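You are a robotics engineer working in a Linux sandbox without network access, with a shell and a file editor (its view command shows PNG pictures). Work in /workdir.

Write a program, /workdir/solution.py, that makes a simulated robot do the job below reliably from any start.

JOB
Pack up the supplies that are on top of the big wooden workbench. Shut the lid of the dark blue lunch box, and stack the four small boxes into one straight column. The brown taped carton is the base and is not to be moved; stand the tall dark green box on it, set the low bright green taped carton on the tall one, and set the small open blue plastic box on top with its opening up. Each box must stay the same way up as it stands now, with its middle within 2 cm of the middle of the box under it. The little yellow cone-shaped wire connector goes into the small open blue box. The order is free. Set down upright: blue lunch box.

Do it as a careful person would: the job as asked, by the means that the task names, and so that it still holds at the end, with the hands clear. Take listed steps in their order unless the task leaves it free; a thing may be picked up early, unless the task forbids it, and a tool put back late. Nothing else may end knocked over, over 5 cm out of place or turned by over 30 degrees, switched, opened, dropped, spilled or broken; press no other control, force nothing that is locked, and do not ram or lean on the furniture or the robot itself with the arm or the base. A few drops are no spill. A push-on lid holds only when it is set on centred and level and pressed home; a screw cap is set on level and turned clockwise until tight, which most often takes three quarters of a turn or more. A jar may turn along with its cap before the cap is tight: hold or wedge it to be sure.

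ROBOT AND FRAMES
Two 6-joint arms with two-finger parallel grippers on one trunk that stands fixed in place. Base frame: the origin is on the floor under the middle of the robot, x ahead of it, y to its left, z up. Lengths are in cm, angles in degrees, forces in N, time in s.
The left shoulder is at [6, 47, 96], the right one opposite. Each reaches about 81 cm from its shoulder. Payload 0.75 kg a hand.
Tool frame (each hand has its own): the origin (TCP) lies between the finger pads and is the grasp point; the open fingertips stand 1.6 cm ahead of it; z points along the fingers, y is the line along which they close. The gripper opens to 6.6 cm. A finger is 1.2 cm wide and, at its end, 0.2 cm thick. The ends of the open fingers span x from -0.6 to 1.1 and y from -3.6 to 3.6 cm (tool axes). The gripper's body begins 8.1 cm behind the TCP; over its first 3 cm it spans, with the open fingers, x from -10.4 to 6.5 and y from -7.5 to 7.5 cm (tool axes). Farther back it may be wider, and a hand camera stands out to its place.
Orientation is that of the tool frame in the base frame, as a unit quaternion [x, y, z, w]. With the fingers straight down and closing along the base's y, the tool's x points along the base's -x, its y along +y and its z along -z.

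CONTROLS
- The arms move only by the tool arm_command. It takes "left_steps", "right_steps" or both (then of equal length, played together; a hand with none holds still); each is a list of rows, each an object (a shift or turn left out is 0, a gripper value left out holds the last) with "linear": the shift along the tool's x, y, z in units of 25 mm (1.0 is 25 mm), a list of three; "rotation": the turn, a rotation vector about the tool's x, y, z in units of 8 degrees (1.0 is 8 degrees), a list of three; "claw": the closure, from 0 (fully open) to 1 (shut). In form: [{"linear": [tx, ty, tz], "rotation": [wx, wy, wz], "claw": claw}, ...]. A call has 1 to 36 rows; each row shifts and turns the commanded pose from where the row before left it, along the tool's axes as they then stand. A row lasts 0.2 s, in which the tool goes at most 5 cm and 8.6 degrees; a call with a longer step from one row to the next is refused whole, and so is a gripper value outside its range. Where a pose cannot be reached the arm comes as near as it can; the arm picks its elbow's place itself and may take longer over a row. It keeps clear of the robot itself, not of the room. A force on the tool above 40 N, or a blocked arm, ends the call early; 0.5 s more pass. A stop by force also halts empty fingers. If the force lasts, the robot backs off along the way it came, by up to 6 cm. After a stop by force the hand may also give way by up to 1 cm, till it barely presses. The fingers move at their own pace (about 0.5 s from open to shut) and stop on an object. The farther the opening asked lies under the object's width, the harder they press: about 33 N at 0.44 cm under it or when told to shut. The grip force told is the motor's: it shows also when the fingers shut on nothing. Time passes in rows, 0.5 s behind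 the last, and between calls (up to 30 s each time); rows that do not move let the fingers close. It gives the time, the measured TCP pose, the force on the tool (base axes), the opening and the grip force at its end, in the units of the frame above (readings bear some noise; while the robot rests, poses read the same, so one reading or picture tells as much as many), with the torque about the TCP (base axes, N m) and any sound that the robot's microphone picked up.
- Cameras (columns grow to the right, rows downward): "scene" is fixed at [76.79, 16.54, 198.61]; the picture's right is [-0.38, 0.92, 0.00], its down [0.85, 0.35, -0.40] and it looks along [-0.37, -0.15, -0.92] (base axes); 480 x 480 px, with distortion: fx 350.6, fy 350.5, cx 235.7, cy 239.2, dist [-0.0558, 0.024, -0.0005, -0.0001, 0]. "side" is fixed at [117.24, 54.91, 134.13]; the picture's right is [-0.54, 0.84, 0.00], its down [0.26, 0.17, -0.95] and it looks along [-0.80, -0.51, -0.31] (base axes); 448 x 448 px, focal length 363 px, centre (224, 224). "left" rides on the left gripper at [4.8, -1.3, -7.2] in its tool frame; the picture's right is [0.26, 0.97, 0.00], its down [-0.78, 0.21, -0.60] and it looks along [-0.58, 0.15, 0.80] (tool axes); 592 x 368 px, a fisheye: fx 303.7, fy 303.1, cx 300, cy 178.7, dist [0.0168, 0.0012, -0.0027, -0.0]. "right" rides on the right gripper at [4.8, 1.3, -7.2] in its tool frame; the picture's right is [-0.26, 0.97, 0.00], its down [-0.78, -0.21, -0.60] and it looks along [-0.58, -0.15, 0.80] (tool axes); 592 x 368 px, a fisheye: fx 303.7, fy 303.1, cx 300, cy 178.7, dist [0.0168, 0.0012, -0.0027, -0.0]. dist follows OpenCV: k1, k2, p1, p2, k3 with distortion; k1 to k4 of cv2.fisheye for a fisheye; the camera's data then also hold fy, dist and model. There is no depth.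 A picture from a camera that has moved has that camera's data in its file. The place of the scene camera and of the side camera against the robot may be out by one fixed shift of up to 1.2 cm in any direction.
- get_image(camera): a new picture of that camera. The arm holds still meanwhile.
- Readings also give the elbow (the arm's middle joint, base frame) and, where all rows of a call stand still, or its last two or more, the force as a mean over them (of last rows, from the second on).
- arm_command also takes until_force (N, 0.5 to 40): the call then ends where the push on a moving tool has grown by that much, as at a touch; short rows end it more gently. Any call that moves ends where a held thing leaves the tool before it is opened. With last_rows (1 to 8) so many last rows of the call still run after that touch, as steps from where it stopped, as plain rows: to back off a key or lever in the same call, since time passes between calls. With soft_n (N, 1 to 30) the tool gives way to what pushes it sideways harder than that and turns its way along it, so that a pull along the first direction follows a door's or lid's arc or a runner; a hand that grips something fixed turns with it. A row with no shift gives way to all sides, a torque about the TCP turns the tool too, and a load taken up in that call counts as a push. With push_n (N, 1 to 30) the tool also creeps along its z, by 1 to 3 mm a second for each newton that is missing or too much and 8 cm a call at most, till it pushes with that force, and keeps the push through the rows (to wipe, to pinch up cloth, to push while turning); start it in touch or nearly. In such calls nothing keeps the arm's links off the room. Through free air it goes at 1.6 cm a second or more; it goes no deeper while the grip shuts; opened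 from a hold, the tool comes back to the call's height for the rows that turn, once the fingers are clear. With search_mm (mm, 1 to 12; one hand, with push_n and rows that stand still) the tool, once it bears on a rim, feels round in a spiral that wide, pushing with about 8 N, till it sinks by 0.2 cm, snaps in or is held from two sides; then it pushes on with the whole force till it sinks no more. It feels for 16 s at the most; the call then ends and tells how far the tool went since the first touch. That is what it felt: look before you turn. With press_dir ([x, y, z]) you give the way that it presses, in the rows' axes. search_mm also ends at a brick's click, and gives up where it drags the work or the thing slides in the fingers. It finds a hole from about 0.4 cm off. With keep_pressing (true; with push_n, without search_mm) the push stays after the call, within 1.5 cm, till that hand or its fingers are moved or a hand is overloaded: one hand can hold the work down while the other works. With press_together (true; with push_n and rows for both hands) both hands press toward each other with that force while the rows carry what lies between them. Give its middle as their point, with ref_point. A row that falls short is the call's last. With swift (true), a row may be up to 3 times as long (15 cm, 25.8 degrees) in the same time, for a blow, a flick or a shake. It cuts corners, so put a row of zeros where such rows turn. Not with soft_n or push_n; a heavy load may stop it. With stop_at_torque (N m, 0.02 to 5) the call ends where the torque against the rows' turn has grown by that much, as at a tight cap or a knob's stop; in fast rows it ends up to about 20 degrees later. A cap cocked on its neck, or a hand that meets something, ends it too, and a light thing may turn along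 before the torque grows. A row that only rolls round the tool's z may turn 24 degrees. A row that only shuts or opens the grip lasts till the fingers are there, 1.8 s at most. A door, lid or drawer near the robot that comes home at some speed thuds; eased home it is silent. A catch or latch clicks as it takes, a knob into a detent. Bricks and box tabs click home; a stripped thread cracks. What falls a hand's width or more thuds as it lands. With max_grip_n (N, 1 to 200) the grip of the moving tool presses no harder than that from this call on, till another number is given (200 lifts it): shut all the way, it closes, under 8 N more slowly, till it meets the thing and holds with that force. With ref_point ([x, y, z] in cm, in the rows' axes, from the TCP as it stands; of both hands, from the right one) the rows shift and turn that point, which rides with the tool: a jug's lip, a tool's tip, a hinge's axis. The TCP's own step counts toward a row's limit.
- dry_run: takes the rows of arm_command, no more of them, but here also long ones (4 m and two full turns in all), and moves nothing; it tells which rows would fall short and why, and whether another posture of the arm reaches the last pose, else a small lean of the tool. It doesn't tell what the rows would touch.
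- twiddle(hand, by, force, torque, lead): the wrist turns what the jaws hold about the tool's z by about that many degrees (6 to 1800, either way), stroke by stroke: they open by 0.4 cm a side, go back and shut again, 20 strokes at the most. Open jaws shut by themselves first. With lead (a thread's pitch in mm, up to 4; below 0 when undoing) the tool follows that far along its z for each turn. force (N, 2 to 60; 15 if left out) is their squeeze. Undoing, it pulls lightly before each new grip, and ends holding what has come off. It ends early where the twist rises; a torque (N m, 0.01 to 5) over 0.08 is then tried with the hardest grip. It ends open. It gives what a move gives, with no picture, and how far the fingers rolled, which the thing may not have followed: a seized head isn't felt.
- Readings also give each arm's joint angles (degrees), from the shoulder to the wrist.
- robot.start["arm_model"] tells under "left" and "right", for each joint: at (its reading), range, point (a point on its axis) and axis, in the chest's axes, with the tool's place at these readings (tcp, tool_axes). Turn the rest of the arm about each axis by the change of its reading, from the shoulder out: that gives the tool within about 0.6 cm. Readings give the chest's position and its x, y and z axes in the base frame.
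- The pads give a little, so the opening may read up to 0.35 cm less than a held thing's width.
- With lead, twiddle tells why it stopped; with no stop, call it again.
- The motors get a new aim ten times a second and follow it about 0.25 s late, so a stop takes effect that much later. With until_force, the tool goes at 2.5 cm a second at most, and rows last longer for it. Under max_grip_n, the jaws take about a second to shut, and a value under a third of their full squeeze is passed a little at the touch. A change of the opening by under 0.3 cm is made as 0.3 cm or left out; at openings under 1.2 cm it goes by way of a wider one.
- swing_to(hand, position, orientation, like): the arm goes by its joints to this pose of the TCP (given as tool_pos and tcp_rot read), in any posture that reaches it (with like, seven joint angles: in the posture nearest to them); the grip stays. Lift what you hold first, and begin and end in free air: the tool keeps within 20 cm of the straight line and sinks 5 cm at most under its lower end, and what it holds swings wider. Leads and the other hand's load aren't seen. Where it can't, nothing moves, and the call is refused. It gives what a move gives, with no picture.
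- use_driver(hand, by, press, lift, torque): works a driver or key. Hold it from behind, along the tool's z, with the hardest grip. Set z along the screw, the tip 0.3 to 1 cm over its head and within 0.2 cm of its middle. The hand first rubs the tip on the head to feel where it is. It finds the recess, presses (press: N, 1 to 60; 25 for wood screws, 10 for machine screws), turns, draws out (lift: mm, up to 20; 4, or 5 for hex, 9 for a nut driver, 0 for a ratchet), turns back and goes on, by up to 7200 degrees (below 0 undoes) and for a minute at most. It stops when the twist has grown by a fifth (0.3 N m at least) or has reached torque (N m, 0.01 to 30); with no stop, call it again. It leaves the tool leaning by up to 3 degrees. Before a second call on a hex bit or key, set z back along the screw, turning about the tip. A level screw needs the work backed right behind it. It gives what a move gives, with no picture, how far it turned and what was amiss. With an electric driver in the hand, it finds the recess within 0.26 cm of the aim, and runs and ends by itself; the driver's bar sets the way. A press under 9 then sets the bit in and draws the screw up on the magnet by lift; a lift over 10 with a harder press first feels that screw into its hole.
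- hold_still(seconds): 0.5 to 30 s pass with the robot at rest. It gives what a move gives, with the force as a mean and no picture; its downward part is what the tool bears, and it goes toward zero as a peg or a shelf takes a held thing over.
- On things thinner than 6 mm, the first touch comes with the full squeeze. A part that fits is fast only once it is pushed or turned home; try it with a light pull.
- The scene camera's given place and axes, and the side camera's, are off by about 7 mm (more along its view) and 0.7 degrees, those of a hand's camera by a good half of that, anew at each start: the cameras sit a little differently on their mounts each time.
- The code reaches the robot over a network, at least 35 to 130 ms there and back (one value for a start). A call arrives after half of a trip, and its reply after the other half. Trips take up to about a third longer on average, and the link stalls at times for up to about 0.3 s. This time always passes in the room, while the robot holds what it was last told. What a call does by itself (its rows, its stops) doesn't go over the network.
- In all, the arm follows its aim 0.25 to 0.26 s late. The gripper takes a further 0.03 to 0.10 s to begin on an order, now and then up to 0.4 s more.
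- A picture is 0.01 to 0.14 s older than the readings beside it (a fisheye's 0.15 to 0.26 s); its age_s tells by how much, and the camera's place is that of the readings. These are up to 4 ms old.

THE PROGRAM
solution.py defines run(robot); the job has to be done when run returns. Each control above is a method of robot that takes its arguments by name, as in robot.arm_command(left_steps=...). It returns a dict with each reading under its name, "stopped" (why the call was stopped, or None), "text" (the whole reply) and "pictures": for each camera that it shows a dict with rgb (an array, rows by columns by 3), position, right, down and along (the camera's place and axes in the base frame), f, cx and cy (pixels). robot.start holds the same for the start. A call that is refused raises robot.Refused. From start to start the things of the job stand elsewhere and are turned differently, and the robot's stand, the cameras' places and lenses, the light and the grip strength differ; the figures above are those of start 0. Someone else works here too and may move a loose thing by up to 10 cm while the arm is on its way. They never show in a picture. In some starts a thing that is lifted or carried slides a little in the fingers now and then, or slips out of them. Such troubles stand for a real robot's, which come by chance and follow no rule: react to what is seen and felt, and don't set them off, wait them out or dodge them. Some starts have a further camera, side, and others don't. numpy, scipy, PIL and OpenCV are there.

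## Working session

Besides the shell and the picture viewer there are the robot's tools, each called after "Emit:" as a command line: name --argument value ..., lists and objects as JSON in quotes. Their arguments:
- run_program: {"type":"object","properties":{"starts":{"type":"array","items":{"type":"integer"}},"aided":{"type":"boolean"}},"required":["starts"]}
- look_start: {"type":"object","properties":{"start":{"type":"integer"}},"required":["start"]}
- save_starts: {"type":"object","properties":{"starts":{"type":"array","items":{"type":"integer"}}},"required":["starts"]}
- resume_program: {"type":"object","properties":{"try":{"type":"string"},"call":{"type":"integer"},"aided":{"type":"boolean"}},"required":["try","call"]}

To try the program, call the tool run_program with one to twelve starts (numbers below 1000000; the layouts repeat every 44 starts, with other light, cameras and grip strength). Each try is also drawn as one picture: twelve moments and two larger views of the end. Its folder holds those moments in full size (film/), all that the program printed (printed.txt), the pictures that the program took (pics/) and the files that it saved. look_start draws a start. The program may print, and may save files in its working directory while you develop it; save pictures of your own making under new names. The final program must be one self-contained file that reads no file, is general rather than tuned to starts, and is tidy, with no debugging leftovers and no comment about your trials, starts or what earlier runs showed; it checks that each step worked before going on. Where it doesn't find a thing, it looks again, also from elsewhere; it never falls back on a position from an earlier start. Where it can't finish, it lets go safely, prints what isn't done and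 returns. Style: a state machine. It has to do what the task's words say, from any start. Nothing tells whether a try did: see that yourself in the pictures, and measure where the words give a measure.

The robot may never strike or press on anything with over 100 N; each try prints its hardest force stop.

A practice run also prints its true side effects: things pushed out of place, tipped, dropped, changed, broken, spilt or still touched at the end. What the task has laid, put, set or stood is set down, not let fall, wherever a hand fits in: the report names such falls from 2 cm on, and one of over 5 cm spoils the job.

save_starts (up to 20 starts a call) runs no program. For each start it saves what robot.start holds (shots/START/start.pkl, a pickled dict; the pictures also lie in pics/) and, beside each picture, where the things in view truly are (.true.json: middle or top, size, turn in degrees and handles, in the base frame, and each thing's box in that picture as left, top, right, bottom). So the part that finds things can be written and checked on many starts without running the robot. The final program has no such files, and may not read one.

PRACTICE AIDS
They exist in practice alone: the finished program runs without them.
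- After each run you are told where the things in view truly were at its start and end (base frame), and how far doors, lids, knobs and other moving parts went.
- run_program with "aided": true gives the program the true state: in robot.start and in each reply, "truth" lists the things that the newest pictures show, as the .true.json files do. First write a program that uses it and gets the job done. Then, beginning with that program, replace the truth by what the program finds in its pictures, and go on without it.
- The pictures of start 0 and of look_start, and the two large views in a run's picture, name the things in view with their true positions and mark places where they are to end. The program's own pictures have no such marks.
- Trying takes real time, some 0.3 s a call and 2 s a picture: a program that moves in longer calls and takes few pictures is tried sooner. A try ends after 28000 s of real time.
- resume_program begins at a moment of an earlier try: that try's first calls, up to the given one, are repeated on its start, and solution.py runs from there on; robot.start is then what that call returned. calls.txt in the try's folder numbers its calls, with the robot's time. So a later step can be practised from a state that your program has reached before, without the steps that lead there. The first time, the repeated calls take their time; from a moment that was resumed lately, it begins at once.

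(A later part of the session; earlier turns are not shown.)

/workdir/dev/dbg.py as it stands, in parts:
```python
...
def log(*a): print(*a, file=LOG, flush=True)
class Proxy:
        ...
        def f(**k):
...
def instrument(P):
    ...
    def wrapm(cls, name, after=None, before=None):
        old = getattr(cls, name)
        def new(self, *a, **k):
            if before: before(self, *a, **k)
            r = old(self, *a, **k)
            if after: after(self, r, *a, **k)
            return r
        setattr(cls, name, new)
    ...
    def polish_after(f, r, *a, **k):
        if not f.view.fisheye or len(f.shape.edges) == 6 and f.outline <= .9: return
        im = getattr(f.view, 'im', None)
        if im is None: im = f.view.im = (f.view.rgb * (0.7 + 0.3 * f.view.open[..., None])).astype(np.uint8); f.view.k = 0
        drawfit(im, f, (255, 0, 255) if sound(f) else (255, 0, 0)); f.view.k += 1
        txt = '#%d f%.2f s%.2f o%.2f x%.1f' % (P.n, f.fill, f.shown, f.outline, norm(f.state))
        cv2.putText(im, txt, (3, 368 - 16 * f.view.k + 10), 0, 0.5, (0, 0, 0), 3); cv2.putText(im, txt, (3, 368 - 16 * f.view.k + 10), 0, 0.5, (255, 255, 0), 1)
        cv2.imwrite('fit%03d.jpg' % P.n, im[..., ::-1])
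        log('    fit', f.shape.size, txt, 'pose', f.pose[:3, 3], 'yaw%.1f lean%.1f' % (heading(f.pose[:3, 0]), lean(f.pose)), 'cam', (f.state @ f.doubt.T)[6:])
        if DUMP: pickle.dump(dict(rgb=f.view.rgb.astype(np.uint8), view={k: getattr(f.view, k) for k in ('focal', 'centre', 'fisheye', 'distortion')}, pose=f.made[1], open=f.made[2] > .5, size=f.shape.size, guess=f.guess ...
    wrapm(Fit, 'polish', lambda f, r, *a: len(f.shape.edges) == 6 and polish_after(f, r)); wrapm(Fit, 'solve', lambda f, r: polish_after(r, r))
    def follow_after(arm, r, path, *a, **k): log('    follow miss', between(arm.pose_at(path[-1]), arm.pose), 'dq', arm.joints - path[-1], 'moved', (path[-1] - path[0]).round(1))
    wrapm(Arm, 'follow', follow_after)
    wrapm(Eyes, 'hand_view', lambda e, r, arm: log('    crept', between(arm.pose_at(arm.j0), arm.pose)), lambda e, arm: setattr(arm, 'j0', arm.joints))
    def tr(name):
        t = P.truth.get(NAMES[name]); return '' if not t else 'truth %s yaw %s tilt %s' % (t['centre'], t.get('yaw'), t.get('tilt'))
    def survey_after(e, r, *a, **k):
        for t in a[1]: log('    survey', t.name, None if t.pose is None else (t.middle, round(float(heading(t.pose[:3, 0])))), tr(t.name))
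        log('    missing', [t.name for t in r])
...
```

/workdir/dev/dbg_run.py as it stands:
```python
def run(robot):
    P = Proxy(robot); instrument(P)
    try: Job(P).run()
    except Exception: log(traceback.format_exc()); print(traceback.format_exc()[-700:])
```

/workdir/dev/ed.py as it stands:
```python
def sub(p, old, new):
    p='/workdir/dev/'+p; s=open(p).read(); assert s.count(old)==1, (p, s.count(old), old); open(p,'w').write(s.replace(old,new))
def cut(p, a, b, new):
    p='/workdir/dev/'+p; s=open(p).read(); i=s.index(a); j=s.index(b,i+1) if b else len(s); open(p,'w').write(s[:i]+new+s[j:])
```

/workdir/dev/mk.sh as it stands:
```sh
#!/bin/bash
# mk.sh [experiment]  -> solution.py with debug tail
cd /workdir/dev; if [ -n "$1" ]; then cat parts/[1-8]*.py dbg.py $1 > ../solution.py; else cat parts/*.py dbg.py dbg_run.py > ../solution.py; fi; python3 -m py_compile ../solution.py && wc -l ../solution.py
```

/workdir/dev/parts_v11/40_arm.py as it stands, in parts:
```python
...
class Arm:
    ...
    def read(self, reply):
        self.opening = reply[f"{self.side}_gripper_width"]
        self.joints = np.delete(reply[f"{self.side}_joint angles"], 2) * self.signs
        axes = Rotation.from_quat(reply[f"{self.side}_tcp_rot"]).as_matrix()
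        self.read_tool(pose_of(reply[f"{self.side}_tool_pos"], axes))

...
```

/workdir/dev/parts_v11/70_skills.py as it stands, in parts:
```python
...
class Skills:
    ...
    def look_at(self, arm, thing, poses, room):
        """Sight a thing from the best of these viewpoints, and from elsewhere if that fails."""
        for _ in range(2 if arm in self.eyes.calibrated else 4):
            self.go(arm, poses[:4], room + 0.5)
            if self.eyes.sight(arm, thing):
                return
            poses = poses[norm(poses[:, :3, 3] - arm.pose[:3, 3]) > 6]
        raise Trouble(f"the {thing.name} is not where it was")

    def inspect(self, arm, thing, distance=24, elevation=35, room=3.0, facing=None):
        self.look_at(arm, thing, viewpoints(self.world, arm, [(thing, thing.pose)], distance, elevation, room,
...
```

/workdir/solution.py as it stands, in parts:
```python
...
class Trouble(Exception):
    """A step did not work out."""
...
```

```bash
cd /workdir/dev; python3 - <<'EOF'
from ed import *
sub('dbg.py',"        if not f.view.fisheye or len(f.shape.edges) == 6 and f.outline <= .9: return\n","        if not f.view.fisheye: return\n")
sub('dbg.py',"wrapm(Fit, 'polish', lambda f, r, *a: len(f.shape.edges) == 6 and polish_after(f, r)); ","wrapm(Eyes, 'calibrate', lambda e, r, arm: log('    == calibrated', arm.side, r)); ")
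EOF
cat > cs.sh <<'EOF'
#!/bin/bash
# cs.sh RUNPREFIX : calibration and trouble summary
for d in /workdir/runs/$1_start*; do echo "$(basename $d): $(grep -A1 'fit \[2.6' $d/log.txt | awk '/fit/{for(i=1;i<=NF;i++) if($i~/^#/) printf "%s %s ",$(i+1),$(i+3)} /calibrated/{printf "%s%s| ",substr($3,1,1),substr($4,1,1)}') FAILS $(grep -c 'FAIL' $d/log.txt) stops $(grep -c 'arm stopped' $d/log.txt)"; done
EOF
chmod +x cs.sh; ./mk.sh
```

```text
2349 ../solution.py
```

Emit:
run_program --starts '[228,230,231,232,233,235,237,238,239,240,241,242]'

```text
start 228: the program ran to its end; ended at 519 s after 263 calls; force stops 0; side effects: none; picture: runs/063_start228/film.png
truly, at the start (base frame, cm): lunch box lid middle [42.8, -34.0, 101.0], turned to 105.0 degrees (shut 0.0, open 105.0); screw box middle [53.3, -18.7, 97.5], turned 0.0 degrees; box of cabinet screws middle [50.5, -3.8, 93.0], turned -51.0 degrees; box of brads middle [55.1, 12.5, 92.0], turned 0.0 degrees; wall box middle [65.5, 44.8, 93.5], turned 0.0 degrees; wire connector middle [62.2, 22.6, 91.2], turned -86.0 degrees; lunch box middle [54.0, -34.0, 92.1], turned 90.0 degrees
truly, at the end (base frame, cm): lunch box lid middle [54.4, -34.0, 96.7], turned to -0.0 degrees (shut 0.0, open 105.0); screw box middle [50.4, -3.9, 103.5], turned 92.0 degrees; box of cabinet screws middle [50.5, -3.8, 93.0], turned -51.0 degrees; box of brads middle [50.4, -3.6, 113.0], turned -57.0 degrees; wall box middle [50.5, -3.3, 118.5], turned -57.0 degrees; wire connector middle [50.9, -6.0, 116.0], turned 121.0 degrees; lunch box middle [54.1, -34.0, 92.2], turned 90.0 degrees
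truly, parts that move: lunch box lid turns from 0 (shut) to 105 (open) degrees: 105 at the start, -0 to 105 on the way, -0 at the end; hanging cleat second screw slides from 0 (shut) to 18 (open) mm: 0 at the start, 0 to 0 on the way, 0 at the end; heat gun switch turns from 0 (shut) to 50 (open) degrees: -0 at the start, -0 to -0 on the way, -0 at the end; hanging cleat first screw slides from 0 (shut) to 18 (open) mm: 0 at the start, 0 to 0 on the way, 0 at the end
The job is done.

start 230: the program ran to its end; ended at 838 s after 445 calls; force stops 0; side effects: none; picture: runs/063_start230/film.png
truly, at the start (base frame, cm): lunch box lid middle [47.8, -34.0, 101.0], turned to 105.0 degrees (shut 0.0, open 105.0); screw box middle [62.6, -18.0, 97.5], turned 0.0 degrees; box of cabinet screws middle [62.2, 2.0, 93.0], turned -46.0 degrees; box of brads middle [62.7, 18.9, 92.0], turned 0.0 degrees; wall box middle [69.1, 45.7, 93.5], turned 0.0 degrees; wire connector middle [57.3, 36.7, 91.2], turned -49.0 degrees
truly, at the end (base frame, cm): lunch box lid middle [59.0, -34.0, 96.7], turned to -0.0 degrees (shut 0.0, open 105.0); screw box middle [62.4, 1.6, 103.5], turned 50.0 degrees; box of cabinet screws middle [62.2, 2.0, 93.0], turned -46.0 degrees; box of brads middle [62.6, 1.7, 113.0], turned -40.0 degrees; wall box middle [62.5, 1.7, 118.5], turned -41.0 degrees; wire connector middle [65.3, 1.2, 116.0], turned -147.0 degrees; lunch box middle [58.8, -34.0, 92.2], turned 90.0 degrees
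truly, parts that move: lunch box lid turns from 0 (shut) to 105 (open) degrees: 105 at the start, -0 to 105 on the way, -0 at the end; hanging cleat first screw slides from 0 (shut) to 18 (open) mm: 0 at the start, 0 to 0 on the way, 0 at the end; hanging cleat second screw slides from 0 (shut) to 18 (open) mm: 0 at the start, 0 to 0 on the way, 0 at the end; heat gun switch turns from 0 (shut) to 50 (open) degrees: -0 at the start, -0 to -0 on the way, -0 at the end
PICK: the bright green carton slipped out of the fingers
PICK: the bright green carton does not show in front of the fingers
PICK: the bright green carton slipped out of the fingers
The job is done.

start 231: the program ran to its end; ended at 601 s after 327 calls; force stops 0; side effects: none; picture: runs/063_start231/film.png
truly, at the start (base frame, cm): lunch box lid middle [47.8, -34.0, 101.0], turned to 105.0 degrees (shut 0.0, open 105.0); screw box middle [55.2, -10.0, 97.5], turned 0.0 degrees; box of cabinet screws middle [57.9, 9.9, 93.0], turned 53.0 degrees; box of brads middle [64.0, 23.2, 92.0], turned 0.0 degrees; wall box middle [58.0, 52.9, 93.5], turned 0.0 degrees; wire connector middle [53.6, 26.4, 91.2], turned -80.0 degrees; lunch box middle [59.0, -34.0, 92.1], turned 90.0 degrees
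truly, at the end (base frame, cm): lunch box lid middle [59.2, -34.0, 96.7], turned to -0.0 degrees (shut 0.0, open 105.0); screw box middle [58.1, 9.9, 103.5], turned -81.0 degrees; box of cabinet screws middle [57.9, 9.9, 93.0], turned 53.0 degrees; box of brads middle [58.2, 10.2, 113.0], turned -58.0 degrees; wall box middle [58.2, 10.3, 118.5], turned -43.0 degrees; wire connector middle [60.6, 8.0, 116.6], turned 112.0 degrees; lunch box middle [58.9, -34.0, 92.2], turned 90.0 degrees
truly, parts that move: lunch box lid turns from 0 (shut) to 105 (open) degrees: 105 at the start, -0 to 105 on the way, -0 at the end; hanging cleat second screw slides from 0 (shut) to 18 (open) mm: 0 at the start, 0 to 0 on the way, 0 at the end
The job is done.

start 232: the program ran to its end; ended at 468 s after 264 calls; force stops 0; side effects: none; picture: runs/063_start232/film.png
truly, at the start (base frame, cm): lunch box lid middle [47.8, -34.0, 101.0], turned to 105.0 degrees (shut 0.0, open 105.0); screw box middle [71.5, -13.7, 97.5], turned 0.0 degrees; box of cabinet screws middle [61.6, 0.8, 93.0], turned -29.0 degrees; box of brads middle [53.2, 15.8, 92.0], turned 0.0 degrees; wall box middle [63.9, 38.4, 93.5], turned 0.0 degrees; wire connector middle [58.2, 23.8, 91.2], turned -174.0 degrees; lunch box middle [59.0, -34.0, 92.1], turned 90.0 degrees
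truly, at the end (base frame, cm): lunch box lid middle [59.1, -34.0, 96.7], turned to -0.0 degrees (shut 0.0, open 105.0); screw box middle [61.6, 0.9, 103.5], turned 32.0 degrees; box of cabinet screws middle [61.6, 0.8, 93.0], turned -29.0 degrees; box of brads middle [61.8, 1.2, 113.0], turned -36.0 degrees; wall box middle [61.7, 1.3, 118.5], turned -36.0 degrees; wire connector middle [64.4, -0.2, 116.0], turned 61.0 degrees; lunch box middle [58.8, -34.0, 92.2], turned 90.0 degrees
truly, parts that move: lunch box lid turns from 0 (shut) to 105 (open) degrees: 105 at the start, -0 to 105 on the way, -0 at the end; hanging cleat first screw slides from 0 (shut) to 18 (open) mm: 0 at the start, 0 to 0 on the way, 0 at the end; hanging cleat second screw slides from 0 (shut) to 18 (open) mm: 0 at the start, 0 to 0 on the way, 0 at the end
The job is done.

start 233: the program ran to its end; ended at 547 s after 268 calls; force stops 0; side effects: none; picture: runs/063_start233/film.png
truly, at the start (base frame, cm): lunch box lid middle [42.8, -34.0, 101.0], turned to 105.0 degrees (shut 0.0, open 105.0); screw box middle [56.3, -6.4, 97.5], turned 0.0 degrees; box of cabinet screws middle [58.9, 3.9, 93.0], turned -5.0 degrees; box of brads middle [59.3, 14.4, 92.0], turned 0.0 degrees; wall box middle [59.8, 33.1, 93.5], turned 0.0 degrees; wire connector middle [46.6, 29.9, 91.2], turned 48.0 degrees
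truly, at the end (base frame, cm): lunch box lid middle [54.3, -34.0, 96.7], turned to -0.0 degrees (shut 0.0, open 105.0); screw box middle [58.8, 3.9, 103.5], turned 33.0 degrees; box of cabinet screws middle [58.9, 3.9, 93.0], turned -5.0 degrees; box of brads middle [58.8, 4.1, 113.0], turned -34.0 degrees; wall box middle [58.8, 4.2, 118.5], turned -35.0 degrees; wire connector middle [60.9, 2.6, 116.0], turned -126.0 degrees; lunch box middle [54.0, -34.0, 92.2], turned 90.0 degrees
truly, parts that move: lunch box lid turns from 0 (shut) to 105 (open) degrees: 105 at the start, -0 to 105 on the way, -0 at the end; hanging cleat first screw slides from 0 (shut) to 18 (open) mm: 0 at the start, 0 to 0 on the way, 0 at the end; hanging cleat second screw slides from 0 (shut) to 18 (open) mm: 0 at the start, 0 to 0 on the way, 0 at the end; heat gun switch turns from 0 (shut) to 50 (open) degrees: -0 at the start, -0 to -0 on the way, -0 at the end
PICK: the wire connector does not show in front of the fingers
The job is done.

start 235: the program ran to its end; ended at 642 s after 324 calls; force stops 0; side effects: none; picture: runs/063_start235/film.png
truly, at the start (base frame, cm): lunch box lid middle [42.8, -49.0, 101.0], turned to 105.0 degrees (shut 0.0, open 105.0); screw box middle [61.7, -21.3, 97.5], turned 0.0 degrees; box of cabinet screws middle [61.5, -9.2, 93.0], turned 36.0 degrees; box of brads middle [56.3, 5.3, 92.0], turned 0.0 degrees; wall box middle [48.3, 33.5, 93.5], turned 0.0 degrees; wire connector middle [66.1, 15.1, 91.2], turned -55.0 degrees
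truly, at the end (base frame, cm): lunch box lid middle [54.4, -49.0, 96.7], turned to -0.0 degrees (shut 0.0, open 105.0); screw box middle [61.4, -9.4, 103.5], turned 36.0 degrees; box of cabinet screws middle [61.5, -9.2, 93.0], turned 36.0 degrees; box of brads middle [61.3, -9.3, 113.0], turned -144.0 degrees; wall box middle [61.4, -9.5, 118.5], turned -144.0 degrees; wire connector middle [61.2, -9.3, 116.6], turned -54.0 degrees; lunch box middle [54.1, -49.0, 92.2], turned 90.0 degrees
truly, parts that move: lunch box lid turns from 0 (shut) to 105 (open) degrees: 105 at the start, -0 to 105 on the way, -0 at the end; hanging cleat first screw slides from 0 (shut) to 18 (open) mm: 0 at the start, 0 to 0 on the way, 0 at the end; hanging cleat second screw slides from 0 (shut) to 18 (open) mm: 0 at the start, 0 to 0 on the way, 0 at the end; heat gun switch turns from 0 (shut) to 50 (open) degrees: -0 at the start, -0 to -0 on the way, -0 at the end; voltage pen power button slides from 0 (shut) to 3 (open) mm: -0 at the start, -0 to -0 on the way, -0 at the end
The job is done.

start 237: the program ran to its end; ended at 645 s after 357 calls; force stops 0; side effects: none; picture: runs/063_start237/film.png
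truly, at the start (base frame, cm): lunch box lid middle [42.8, -44.0, 101.0], turned to 105.0 degrees (shut 0.0, open 105.0); screw box middle [50.9, -12.7, 97.5], turned 0.0 degrees; box of cabinet screws middle [64.5, -11.1, 93.0], turned -2.0 degrees; box of brads middle [57.2, 19.8, 92.0], turned 0.0 degrees; wall box middle [60.1, 35.9, 93.5], turned 0.0 degrees; wire connector middle [56.0, 14.7, 91.2], turned 19.0 degrees
truly, at the end (base frame, cm): lunch box lid middle [54.3, -44.0, 96.7], turned to -0.0 degrees (shut 0.0, open 105.0); screw box middle [64.1, -10.9, 103.5], turned 6.0 degrees; box of cabinet screws middle [64.5, -11.1, 93.0], turned -2.0 degrees; box of brads middle [63.8, -10.8, 113.0], turned -151.0 degrees; wall box middle [63.7, -10.8, 118.5], turned -151.0 degrees; wire connector middle [62.7, -10.2, 116.0], turned -149.0 degrees; lunch box middle [54.0, -44.0, 92.2], turned 90.0 degrees
truly, parts that move: lunch box lid turns from 0 (shut) to 105 (open) degrees: 105 at the start, -0 to 105 on the way, -0 at the end; hanging cleat first screw slides from 0 (shut) to 18 (open) mm: 0 at the start, 0 to 0 on the way, 0 at the end; hanging cleat second screw slides from 0 (shut) to 18 (open) mm: 0 at the start, 0 to 0 on the way, 0 at the end; heat gun switch turns from 0 (shut) to 50 (open) degrees: -0 at the start, -0 to -0 on the way, -0 at the end
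The job is done.

start 238: the program ran to its end; ended at 546 s after 307 calls; force stops 0; side effects: none; picture: runs/063_start238/film.png
truly, at the start (base frame, cm): lunch box lid middle [42.8, -34.0, 101.0], turned to 105.0 degrees (shut 0.0, open 105.0); screw box middle [49.2, 1.9, 97.5], turned 0.0 degrees; box of cabinet screws middle [58.5, 6.9, 93.0], turned 90.0 degrees; box of brads middle [61.2, 24.7, 92.0], turned 0.0 degrees; wall box middle [48.4, 25.8, 93.5], turned 0.0 degrees; wire connector middle [48.0, 31.9, 91.2], turned 37.0 degrees; lunch box middle [54.0, -34.0, 92.1], turned 90.0 degrees
truly, at the end (base frame, cm): lunch box lid middle [54.1, -34.1, 96.7], turned to -0.0 degrees (shut 0.0, open 105.0); screw box middle [58.7, 7.2, 103.5], turned -75.0 degrees; box of cabinet screws middle [58.5, 6.9, 93.0], turned 91.0 degrees; box of brads middle [58.8, 7.4, 113.0], turned -44.0 degrees; wall box middle [59.0, 7.4, 118.5], turned -45.0 degrees; wire connector middle [59.1, 5.8, 116.0], turned -55.0 degrees; lunch box middle [53.8, -34.1, 92.2], turned 90.0 degrees
truly, parts that move: lunch box lid turns from 0 (shut) to 105 (open) degrees: 105 at the start, -0 to 105 on the way, -0 at the end; hanging cleat first screw slides from 0 (shut) to 18 (open) mm: 0 at the start, 0 to 0 on the way, 0 at the end
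The job is done.

start 239: the program ran to its end; ended at 720 s after 358 calls; force stops 0; side effects: none; picture: runs/063_start239/film.png
truly, at the start (base frame, cm): lunch box lid middle [42.8, -49.0, 101.0], turned to 105.0 degrees (shut 0.0, open 105.0); screw box middle [59.0, -31.5, 97.5], turned 0.0 degrees; box of cabinet screws middle [65.2, -8.4, 93.0], turned 60.0 degrees; box of brads middle [49.9, 6.8, 92.0], turned 0.0 degrees; wall box middle [63.8, 24.3, 93.5], turned 0.0 degrees; wire connector middle [60.5, 14.9, 91.2], turned -14.0 degrees
truly, at the end (base frame, cm): lunch box lid middle [54.4, -49.0, 96.7], turned to -0.0 degrees (shut 0.0, open 105.0); screw box middle [65.3, -8.7, 103.5], turned 44.0 degrees; box of cabinet screws middle [65.2, -8.4, 93.0], turned 60.0 degrees; box of brads middle [65.1, -8.6, 112.9], turned -143.0 degrees; wall box middle [65.0, -8.8, 118.4], turned -143.0 degrees; wire connector middle [64.0, -9.5, 115.9], turned 120.0 degrees; lunch box middle [54.1, -49.0, 92.2], turned 90.0 degrees
truly, parts that move: lunch box lid turns from 0 (shut) to 105 (open) degrees: 105 at the start, -0 to 105 on the way, -0 at the end; hanging cleat second screw slides from 0 (shut) to 18 (open) mm: 0 at the start, 0 to 0 on the way, 0 at the end; heat gun switch turns from 0 (shut) to 50 (open) degrees: -0 at the start, -0 to -0 on the way, -0 at the end; hanging cleat first screw slides from 0 (shut) to 18 (open) mm: 0 at the start, 0 to 0 on the way, 0 at the end
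The job is done.

start 240: the program ran to its end; ended at 624 s after 334 calls; force stops 0; side effects: none; picture: runs/063_start240/film.png
truly, at the start (base frame, cm): lunch box lid middle [42.8, -39.0, 101.0], turned to 105.0 degrees (shut 0.0, open 105.0); screw box middle [61.1, -8.6, 97.5], turned 0.0 degrees; box of cabinet screws middle [53.8, 2.9, 93.0], turned -112.0 degrees; box of brads middle [62.3, 14.1, 92.0], turned 0.0 degrees; wall box middle [60.1, 38.3, 93.5], turned 0.0 degrees; wire connector middle [63.6, 28.9, 91.2], turned -85.0 degrees
truly, at the end (base frame, cm): lunch box lid middle [54.3, -39.0, 96.7], turned to -0.0 degrees (shut 0.0, open 105.0); screw box middle [53.8, 2.9, 103.5], turned 68.0 degrees; box of cabinet screws middle [53.8, 2.9, 93.0], turned -112.0 degrees; box of brads middle [53.7, 3.0, 112.9], turned -54.0 degrees; wall box middle [53.6, 3.2, 118.4], turned -52.0 degrees; wire connector middle [53.8, 1.8, 115.9], turned 98.0 degrees; lunch box middle [54.0, -39.0, 92.2], turned 90.0 degrees
truly, parts that move: lunch box lid turns from 0 (shut) to 105 (open) degrees: 105 at the start, -0 to 105 on the way, -0 at the end; hanging cleat first screw slides from 0 (shut) to 18 (open) mm: 0 at the start, 0 to 0 on the way, 0 at the end; hanging cleat second screw slides from 0 (shut) to 18 (open) mm: 0 at the start, 0 to 0 on the way, 0 at the end; heat gun switch turns from 0 (shut) to 50 (open) degrees: -0 at the start, -0 to -0 on the way, -0 at the end
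The job is done.

start 241: the program ran to its end; ended at 648 s after 376 calls; force stops 0; side effects: none; picture: runs/063_start241/film.png
truly, at the start (base frame, cm): lunch box lid middle [42.8, -49.0, 101.0], turned to 105.0 degrees (shut 0.0, open 105.0); screw box middle [65.7, -22.5, 97.5], turned 0.0 degrees; box of cabinet screws middle [61.7, -10.3, 93.0], turned -156.0 degrees; box of brads middle [53.7, 0.4, 92.0], turned 0.0 degrees; wall box middle [52.4, 21.7, 93.5], turned 0.0 degrees; wire connector middle [63.9, 14.3, 91.2], turned -72.0 degrees
truly, at the end (base frame, cm): lunch box lid middle [54.2, -49.0, 96.7], turned to -0.0 degrees (shut 0.0, open 105.0); screw box middle [61.6, -10.3, 103.5], turned 21.0 degrees; box of cabinet screws middle [61.7, -10.3, 93.0], turned -156.0 degrees; box of brads middle [61.6, -10.4, 113.0], turned 21.0 degrees; wall box middle [61.7, -10.5, 118.5], turned 29.0 degrees; wire connector middle [63.3, -10.8, 116.0], turned -156.0 degrees; lunch box middle [53.9, -49.0, 92.2], turned 90.0 degrees
truly, parts that move: lunch box lid turns from 0 (shut) to 105 (open) degrees: 105 at the start, -0 to 105 on the way, -0 at the end; hanging cleat first screw slides from 0 (shut) to 18 (open) mm: 0 at the start, 0 to 0 on the way, 0 at the end; hanging cleat second screw slides from 0 (shut) to 18 (open) mm: 0 at the start, 0 to 0 on the way, 0 at the end; heat gun switch turns from 0 (shut) to 50 (open) degrees: -0 at the start, -0 to -0 on the way, -0 at the end
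The job is done.

start 242: the program ran to its end; ended at 699 s after 394 calls; force stops 0; side effects: none; picture: runs/063_start242/film.png
truly, at the start (base frame, cm): lunch box lid middle [47.8, -44.0, 101.0], turned to 105.0 degrees (shut 0.0, open 105.0); screw box middle [69.8, -15.7, 97.5], turned 0.0 degrees; box of cabinet screws middle [63.8, -4.0, 93.0], turned -48.0 degrees; box of brads middle [53.9, 12.5, 92.0], turned 0.0 degrees; wall box middle [63.4, 40.7, 93.5], turned 0.0 degrees; wire connector middle [64.9, 25.4, 91.2], turned 14.0 degrees
truly, at the end (base frame, cm): lunch box lid middle [58.8, -44.0, 96.7], turned to -0.0 degrees (shut 0.0, open 105.0); screw box middle [63.7, -4.0, 103.5], turned 51.0 degrees; box of cabinet screws middle [63.8, -4.0, 93.0], turned -48.0 degrees; box of brads middle [63.8, -4.0, 113.0], turned 36.0 degrees; wall box middle [64.0, -4.3, 118.5], turned 37.0 degrees; wire connector middle [66.1, -1.8, 116.0], turned 35.0 degrees; lunch box middle [58.6, -44.0, 92.2], turned 90.0 degrees
truly, parts that move: lunch box lid turns from 0 (shut) to 105 (open) degrees: 105 at the start, -0 to 105 on the way, -0 at the end; hanging cleat first screw slides from 0 (shut) to 18 (open) mm: 0 at the start, 0 to 0 on the way, 0 at the end; hanging cleat second screw slides from 0 (shut) to 18 (open) mm: 0 at the start, 0 to 0 on the way, 0 at the end; heat gun switch turns from 0 (shut) to 50 (open) degrees: -0 at the start, -0 to -0 on the way, -0 at the end
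The job is done.
```

```bash
cd /workdir/dev; ./cs.sh 063; grep -n -B16 -A8 "slipped" ../runs/063_start230/log.txt | cut -c1-180 | head -80
```

```text
063_start228: f0.82 o0.98 lT| f0.80 o0.99 rT|  FAILS 0 stops 0
063_start230: f0.85 o1.00 lT| f0.84 o0.98 rT| f0.83 o0.87 lT| f0.86 o0.98 rT| f0.83 o0.98 lT| f0.86 o0.99 rT| f0.87 o1.00 lT| f0.85 o0.99 rT|  FAILS 1 stops 0
063_start231: f0.84 o0.90 lF| f0.81 o0.97 lT| f0.81 o0.97 rT|  FAILS 1 stops 0
063_start232: f0.88 o0.99 lT| f0.80 o0.99 rT|  FAILS 0 stops 0
063_start233: f0.85 o0.95 lT| f0.84 o0.96 rT| f0.84 o0.96 lT| f0.83 o0.99 rT|  FAILS 1 stops 0
063_start235: f0.84 o1.00 lT| f0.83 o0.99 rT|  FAILS 0 stops 0
063_start237: f0.82 o0.99 lT| f0.80 o0.98 rT|  FAILS 0 stops 0
063_start238: f0.79 o1.00 lT| f0.83 o0.96 rT|  FAILS 0 stops 0
063_start239: f0.84 o0.89 lF| f0.85 o0.97 lT| f0.82 o0.95 rT|  FAILS 1 stops 0
063_start240: f0.78 o0.96 lT| f0.84 o0.98 rT|  FAILS 0 stops 0
063_start241: f0.84 o0.95 lT| f0.88 o0.99 rT|  FAILS 0 stops 0
063_start242: f0.80 o0.96 lT| f0.77 o0.96 rT|  FAILS 0 stops 0
408-  #199 pic left
409-    crept [ 0.02  0.04  0.04  0.04 -0.05  0.04]
410-    fit [9. 5. 4.] #199 f0.98 s1.00 o0.87 x0.2 pose [64.49 16.8  92.  ] yaw1.1 lean0.0 cam [-0.   -0.    0.04  0.06 -0.02 -0.02]
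411-    sight left bright green carton OK err [-0.07  0.12 -0.25  3.3  -0.57 -0.63  0.51 -3.57 -0.31] rel [-7.85  0.21  3.38] 
412-  #200 t376 l 7 [55.77 20.93 94.85] q [ 40  23 101 -84  36 109] F [-2  2  4] w 6.58 0.1   
413-    follow miss [ 0.03  0.18 -0.08 -0.33 -0.01  0.35] dq [ 0.16 -0.01  0.21  0.27 -0.   -0.71] moved [-0.2  0.3  0.   0.7 -0.  -0.4]
414-  #201 t378 l 6 [55.69 20.76 94.91] q [ 40  23 100 -84  36 108] F [-8  7 -4] w 6.58 0.1   
415-    follow miss [-0.05  0.02 -0.02  0.17  0.25  0.03] dq [-0.03 -0.05 -0.05 -0.6   0.05  0.67] moved [-0.2  0.  -0.1 -0.  -0.   0.4]
416-  #202 pic left
417-    crept [ 0.06  0.04  0.05  0.03 -0.09  0.08]
418-    fit [9. 5. 4.] #202 f0.99 s1.00 o0.86 x0.3 pose [64.49 16.8  92.  ] yaw1.0 lean0.0 cam [ 0.    0.01 -0.05  0.02  0.03  0.05]
419-    sight left bright green carton OK err [-0.06  0.13 -0.25  3.26 -0.53 -0.61  0.52 -3.58 -0.34] rel [-7.87  0.06  3.17] 
420-  #203 t382 l 10 [59.92 20.9  92.77] q [ 36  30  93 -84  33 106] F [-12   8   3] w 6.58 0.0   
421-    follow miss [-0.12  0.11  0.04  0.33  0.22  0.3 ] dq [-0.1  -0.18  0.09 -0.8   0.42  0.83] moved [ 3.5  7.5 -7.9  1.7 -3.2  0.3]
422-  #204 t384 l 2 [60.02 20.82 92.88] q [ 36  30  92 -85  33 107] F [-8  5  2] w 4.92 17.0 {'max_grip_n': 20}  
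423-  #205 t387 l 12 [60.08 20.82 95.64] q [ 36  28  91 -80  33 102] F [ 3 -3  1] w 1.98 0.0  stopped in row 11 (left hand): the held thing left the tool; the commanded pose is now
424:!!!! the bright green carton slipped out of the fingers
425-===== RECOVER cpu 53
426-  #206 t388 l swing_to [60.07 20.82 95.63] q [ 36  28  91 -80  33 102] F [-2  2 -1] w 0.0 6.5   
427-  #207 t391 l 12 [54.88 20.55 99.42] q [ 41  18 100 -77  37 101] F [ 14 -10  -4] w 0.0 22.7   
428-    follow miss [ 0.16 -0.18  0.1  -0.74 -0.23  0.34] dq [-0.06  0.31 -0.55  0.04  0.09 -0.73] moved [ -4.5 -10.2   8.6  -3.5   4.1   1.7]
429-  #208 t398 l 33 [ 30.85  51.43 122.22] q [-10 -25  85   0 100   0] F [  1  -1 -10] w 0.0 23.1   
430-    follow miss [-0.34 -0.01  0.3   0.28 -0.13  0.43] dq [-0.28 -0.38 -0.33  0.5   0.57 -0.46] moved [ 50.7 -42.5 -14.6 -76.7  62.5 101. ]
431-===== SURVEY cpu 53
432-  #209 pic scene
--
552-    fit [9. 5. 4.] #260 f0.98 s1.00 o0.86 x1.1 pose [60.35  9.62 92.  ] yaw1.4 lean0.0 cam [-0.37  0.21 -0.57  0.41  0.45 -0.08]
553-    sight left bright green carton OK err [ 0.05  0.22  0.    3.21 -0.28 -1.    0.32 -3.8  -0.12] rel [-9.47  0.17  3.31] 
554-  #261 t516 l 7 [51.63 13.87 94.42] q [ 50  26  95 -77  45 106] F [-12  11   1] w 6.58 0.1   
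555-    follow miss [-0.11  0.37 -0.45  0.27  0.53  0.25] dq [ 0.18 -0.05  0.74 -0.1  -0.09 -0.18] moved [ 1.3  2.1 -3.1 -0.  -0.5  1.3]
556-  #262 t518 l 5 [51.82 13.56 94.72] q [ 50  27  94 -77  45 105] F [-11  13   1] w 6.58 0.0   
557-    follow miss [ 0.08  0.07 -0.14  0.54  0.17  0.16] dq [ 0.05  0.29 -0.29 -0.36  0.29  0.69] moved [-0.2  0.1 -0.8  0.   0.1  0.3]
558-  #263 t520 l 6 [51.73 13.39 94.95] q [ 50  26  94 -76  45 105] F [ 4 -7 -6] w 6.58 0.1   
559-    follow miss [-0.01 -0.1   0.09  0.4   0.1  -0.21] dq [-0.08  0.01 -0.28 -0.42  0.1   0.9 ] moved [-0.1 -0.3  0.2  0.2 -0.2 -0.5]
560-  #264 pic left
561-    crept [ 0.06  0.04  0.03 -0.01 -0.06  0.07]
562-    fit [9. 5. 4.] #264 f0.99 s1.00 o0.87 x0.3 pose [60.35  9.62 92.  ] yaw1.3 lean0.0 cam [ 0.03  0.01 -0.    0.06 -0.21  0.13]
563-    sight left bright green carton OK err [ 0.04  0.21 -0.08  3.35 -0.07 -1.06  0.32 -3.82 -0.22] rel [-7.81 -0.07  3.3 ] 
564-  #265 t524 l 11 [56.01 13.58 92.66] q [ 46  33  88 -79  41 105] F [-12  11   3] w 6.58 0.0   
565-    follow miss [-0.02  0.02  0.02  0.37 -0.29 -0.16] dq [-0.05 -0.02  0.2   0.61  0.13 -0.21] moved [ 4.2  6.6 -6.5  1.5 -3.9  0.4]
566-  #266 t526 l 2 [56.09 13.48 92.72] q [ 46  33  87 -78  41 104] F [-9  9  3] w 4.92 16.5 {'max_grip_n': 20}  
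567-  #267 t530 l 11 [56.29 13.52 96.03] q [ 46  30  86 -74  42  99] F [ 2 -3  0] w 0.0 22.5  stopped in row 10 (left hand): the held thing left the tool; the commanded pose is now
568:!!!! the bright green carton slipped out of the fingers
569-===== RECOVER cpu 73
570-  #268 t530 l swing_to [56.28 13.53 96.  ] q [ 46  30  86 -74  42  99] F [-1  1 -1] w 0.0 22.9   
571-  #269 t533 l 12 [50.9  13.46 99.74] q [ 51  21  93 -71  47  98] F [ 13 -15  -3] w 0.0 22.5   
572-    follow miss [-0.02  0.04  0.03 -0.34  0.23  0.03] dq [ 0.09 -0.17  0.06 -0.38 -0.21  0.07] moved [-5.1 -9.1  7.3 -2.7  4.9  0.8]
573-  #270 t540 l 32 [ 30.97  51.45 122.02] q [-10 -25  85   0 100   0] F [  0  -2 -11] w 0.0 22.7   
574-    follow miss [-0.22  0.01  0.09  0.22 -0.17  0.05] dq [-0.07 -0.42  0.16  0.22  0.06 -0.01] moved [ 60.9 -45.9  -8.  -70.7  53.4  98.2]
575-===== SURVEY cpu 73
576-  #271 pic scene
```

```bash
cd /workdir/dev; grep -n "^== \|!!!!\|=====" ../runs/063_start230/log.txt | cut -c1-170; grep -n "survey bright" ../runs/063_start230/log.txt | cut -c1-120
```

```text
1:===== SURVEY cpu 0
16:===== PLAN cpu 8
17:===== ALIGN cpu 8
52:===== PLAN cpu 10
53:===== LID cpu 10
78:===== SURVEY cpu 12
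91:===== PLAN cpu 15
92:===== PICK cpu 21
93:== left open blue box pitch 40 [-0.   0.   0.7] gate 9.0 (array([58.67, 45.  , 93.5 ]), -15) None
133:===== SET_ASIDE cpu 23
156:===== SURVEY cpu 23
167:===== PLAN cpu 25
168:===== PICK cpu 25
169:== left wire connector pitch 90 [-0.3  0.   0.8] gate 5.0 None None
203:===== STOW cpu 27
276:===== SURVEY cpu 34
284:===== PLAN cpu 35
285:===== PICK cpu 36
286:== right tall dark green box pitch 16 [-3.35  0.    3.5 ] gate 4.6 (array([ 63.97,   0.1 , 103.5 ]), 51) brown carton
316:===== STACK cpu 38
366:===== SURVEY cpu 46
385:===== PLAN cpu 48
386:===== PICK cpu 48
387:== left bright green carton pitch 28 [-3.6  0.   0.9] gate 4.9 (array([ 64.24,  -0.33, 113.  ]), -40) tall dark green box
424:!!!! the bright green carton slipped out of the fingers
425:===== RECOVER cpu 53
431:===== SURVEY cpu 53
439:===== PLAN cpu 54
440:===== ALIGN cpu 54
471:===== PLAN cpu 57
472:===== PICK cpu 57
473:== left bright green carton pitch 28 [-3.6  0.   0.9] gate 4.9 (array([ 64.23,  -0.32, 113.  ]), -40) tall dark green box
488:!!!! the bright green carton does not show in front of the fingers
489:===== RECOVER cpu 61
492:===== SURVEY cpu 61
500:===== PLAN cpu 65
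501:===== ALIGN cpu 65
532:===== PLAN cpu 68
533:===== PICK cpu 68
534:== left bright green carton pitch 28 [-3.6  0.   0.9] gate 4.9 (array([ 64.23,  -0.32, 113.  ]), -40) tall dark green box
568:!!!! the bright green carton slipped out of the fingers
569:===== RECOVER cpu 73
575:===== SURVEY cpu 73
583:===== PLAN cpu 77
584:===== ALIGN cpu 77
615:===== PLAN cpu 80
616:===== PICK cpu 80
617:== left bright green carton pitch 28 [-3.6  0.   0.9] gate 4.9 (array([ 64.23,  -0.32, 113.  ]), -41) tall dark green box
661:===== STACK cpu 87
737:===== SURVEY cpu 104
753:===== PLAN cpu 105
754:===== PICK cpu 105
755:== left open blue box pitch 12 [-2.57  0.    2.  ] gate 5.9 (array([ 64.27,  -0.37, 118.5 ]), -40) bright green carton
786:===== STACK cpu 107
859:===== SURVEY cpu 115
873:===== PLAN cpu 116
874:===== CHECK cpu 116
909:===== PLAN cpu 129
910:===== FINISH cpu 129
12:    survey bright green carton (array([64.48, 16.78, 92.  ]), 2) 
87:    survey bright green carton (array([64.48, 16.78, 92.  ]), 2) 
163:    survey bright green carton (array([64.48, 16.78, 92.  ]), 2) 
281:    survey bright green carton (array([64.48, 16.78, 92.  ]), 2) 
382:    survey bright green carton (array([64.48, 16.78, 92.  ]), 2) 
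436:    survey bright green carton (array([64.56, 16.91, 92.  ]), 2) 
497:    survey bright green carton (array([60.34,  9.63, 92.  ]), 2) 
580:    survey bright green carton (array([60.57,  9.67, 92.  ]), 2) 
750:    survey bright green carton (array([ 64.27,  -0.37, 113.  ]), -40) 
870:    survey bright green carton (array([ 64.27,  -0.37, 113.  ]), -41) 
```

```bash
cd /workdir/dev; cat > r2.py <<'EOF'
import glob,re,collections,os
T=collections.defaultdict(lambda:[0,0,[]])
for f in sorted(glob.glob('/workdir/runs/0[4-9]*/log.txt')):
    L=open(f).read().split('\n'); cur=None; state=None
    for l in L:
        if l.startswith('====='):
            state=l.split()[1]
            if state in('SURVEY','RECOVER'): cur=None
        m=re.match(r'== (left|right) (.*) pitch (\d+) \[(.*?)\]',l)
        if m and state=='PICK':
            v=[float(x) for x in m[4].split()]; cur=(m[2],round(-v[0],1) if 'wire' not in m[2] else 0, v[2] if 'wire' not in m[2] else 0)
        if cur and 'max_grip_n' in l: T[cur][0]+=1
        if cur and l.startswith('!!!!') and ('slipped' in l or 'square' in l): T[cur][1]+=1; T[cur][2].append(f.split('/')[3][9:]+state[0])
for k in sorted(T): print(k,T[k])
EOF
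python3 r2.py
```

```text
('bright green carton', -3.6, 0.9) [2, 0, []]
('bright green carton', -2.4, 0.9) [3, 0, []]
('bright green carton', 0.0, 0.9) [31, 2, ['190S', '204S']]
('bright green carton', 1.2, 0.9) [28, 1, ['192S']]
('bright green carton', 2.4, 0.3) [1, 0, []]
('bright green carton', 2.4, 0.9) [12, 1, ['187S']]
('bright green carton', 3.6, 0.3) [3, 0, []]
('bright green carton', 3.6, 0.9) [28, 2, ['230P', '230P']]
('open blue box', 0.0, 0.7) [33, 0, []]
('open blue box', 0.0, 2.0) [2, 0, []]
('open blue box', 1.3, 0.7) [13, 0, []]
('open blue box', 1.3, 2.0) [17, 0, []]
('open blue box', 2.6, 0.7) [2, 0, []]
('open blue box', 2.6, 2.0) [8, 0, []]
('open blue box', 3.9, 2.0) [25, 0, []]
('tall dark green box', 0.0, 3.5) [34, 0, []]
('tall dark green box', 1.1, 3.5) [24, 1, ['192S']]
('tall dark green box', 1.1, 5.0) [4, 0, []]
('tall dark green box', 2.2, 3.5) [11, 0, []]
('tall dark green box', 3.4, 3.5) [8, 0, []]
('tall dark green box', 3.4, 5.0) [2, 0, []]
('wire connector', 0, 0) [90, 1, ['229S']]
```

```bash
cd /workdir/dev; python3 - <<'EOF'
from ed import *
sub('parts/70_skills.py','''        raise Trouble(f"the {thing.name} is not where it was")

    def inspect''','''        raise Trouble(f"the {arm.side} hand's camera does not find the {thing.name}")

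    def inspect''')
EOF
cat parts/*.py > ../solution.py; cp ../solution.py final_v5.py; rm -rf parts_v11; cp -r parts parts_v11; python3 -m py_compile ../solution.py; wc -l ../solution.py; awk 'length>110{print FNR}' ../solution.py; python3 - <<'EOF'
import ast,re,collections
s=open('/workdir/solution.py').read(); t=ast.parse(s)
names=set()
for n in ast.walk(t):
    if isinstance(n,(ast.FunctionDef,ast.ClassDef)): names.add(n.name)
    elif isinstance(n,ast.Name) and isinstance(n.ctx,ast.Store): names.add(n.id)
    elif isinstance(n,ast.Attribute) and isinstance(n.ctx,ast.Store): names.add(n.attr)
    elif isinstance(n,ast.alias): names.add(n.asname or n.name)
    elif isinstance(n,ast.arg): names.add(n.arg)
print('used once:',[n for n in sorted(names) if len(re.findall(r'\b'+n+r'\b',s))<2])
print(re.findall(r'open\(|truth|print\(.*',s))
EOF
grep -n "#" ../solution.py | grep -v "# ---"
```

```text
2250 ../solution.py
used once: ['__getitem__', 'align', 'check', 'finish', 'plan', 'recover']
['print(f"{state.name}: {trouble}")', 'print("Not done: " + "; ".join(undone) if undone else "The job is done.")']
600:COMPLIANCE = np.array([0.19, 0.19, 0.15, 0.35, 0.35, 0.35])  # degrees per N m
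601:DEAD_ZONE = 10.0  # of the wrist's bend, where its two rolling joints line up
602:EASY_SPAN = 58.3  # from the shoulder to the wrist, beyond which the arm is stretched
603:STRENGTH = 2.2  # the greatest burden that a shoulder can raise
997:        self.front = np.inf  # the least x at which the bench is known to bear things
1000:        self.setbacks = 0  # failures since the job last got further
1081:    HELD_DOUBTS = [0.8, 0.8, 0.8, 3, 3, 3], [1.8, 0.9, 2.2, 3, 14, 3]  # it slides only along the pads
1099:        arm.read_tool(view.pose @ inverse(arm.given_mount))  # an arm at rest may creep
2107:        self.failures = (Trouble, robot.Refused, ValueError)  # the last where a search has no solution
```

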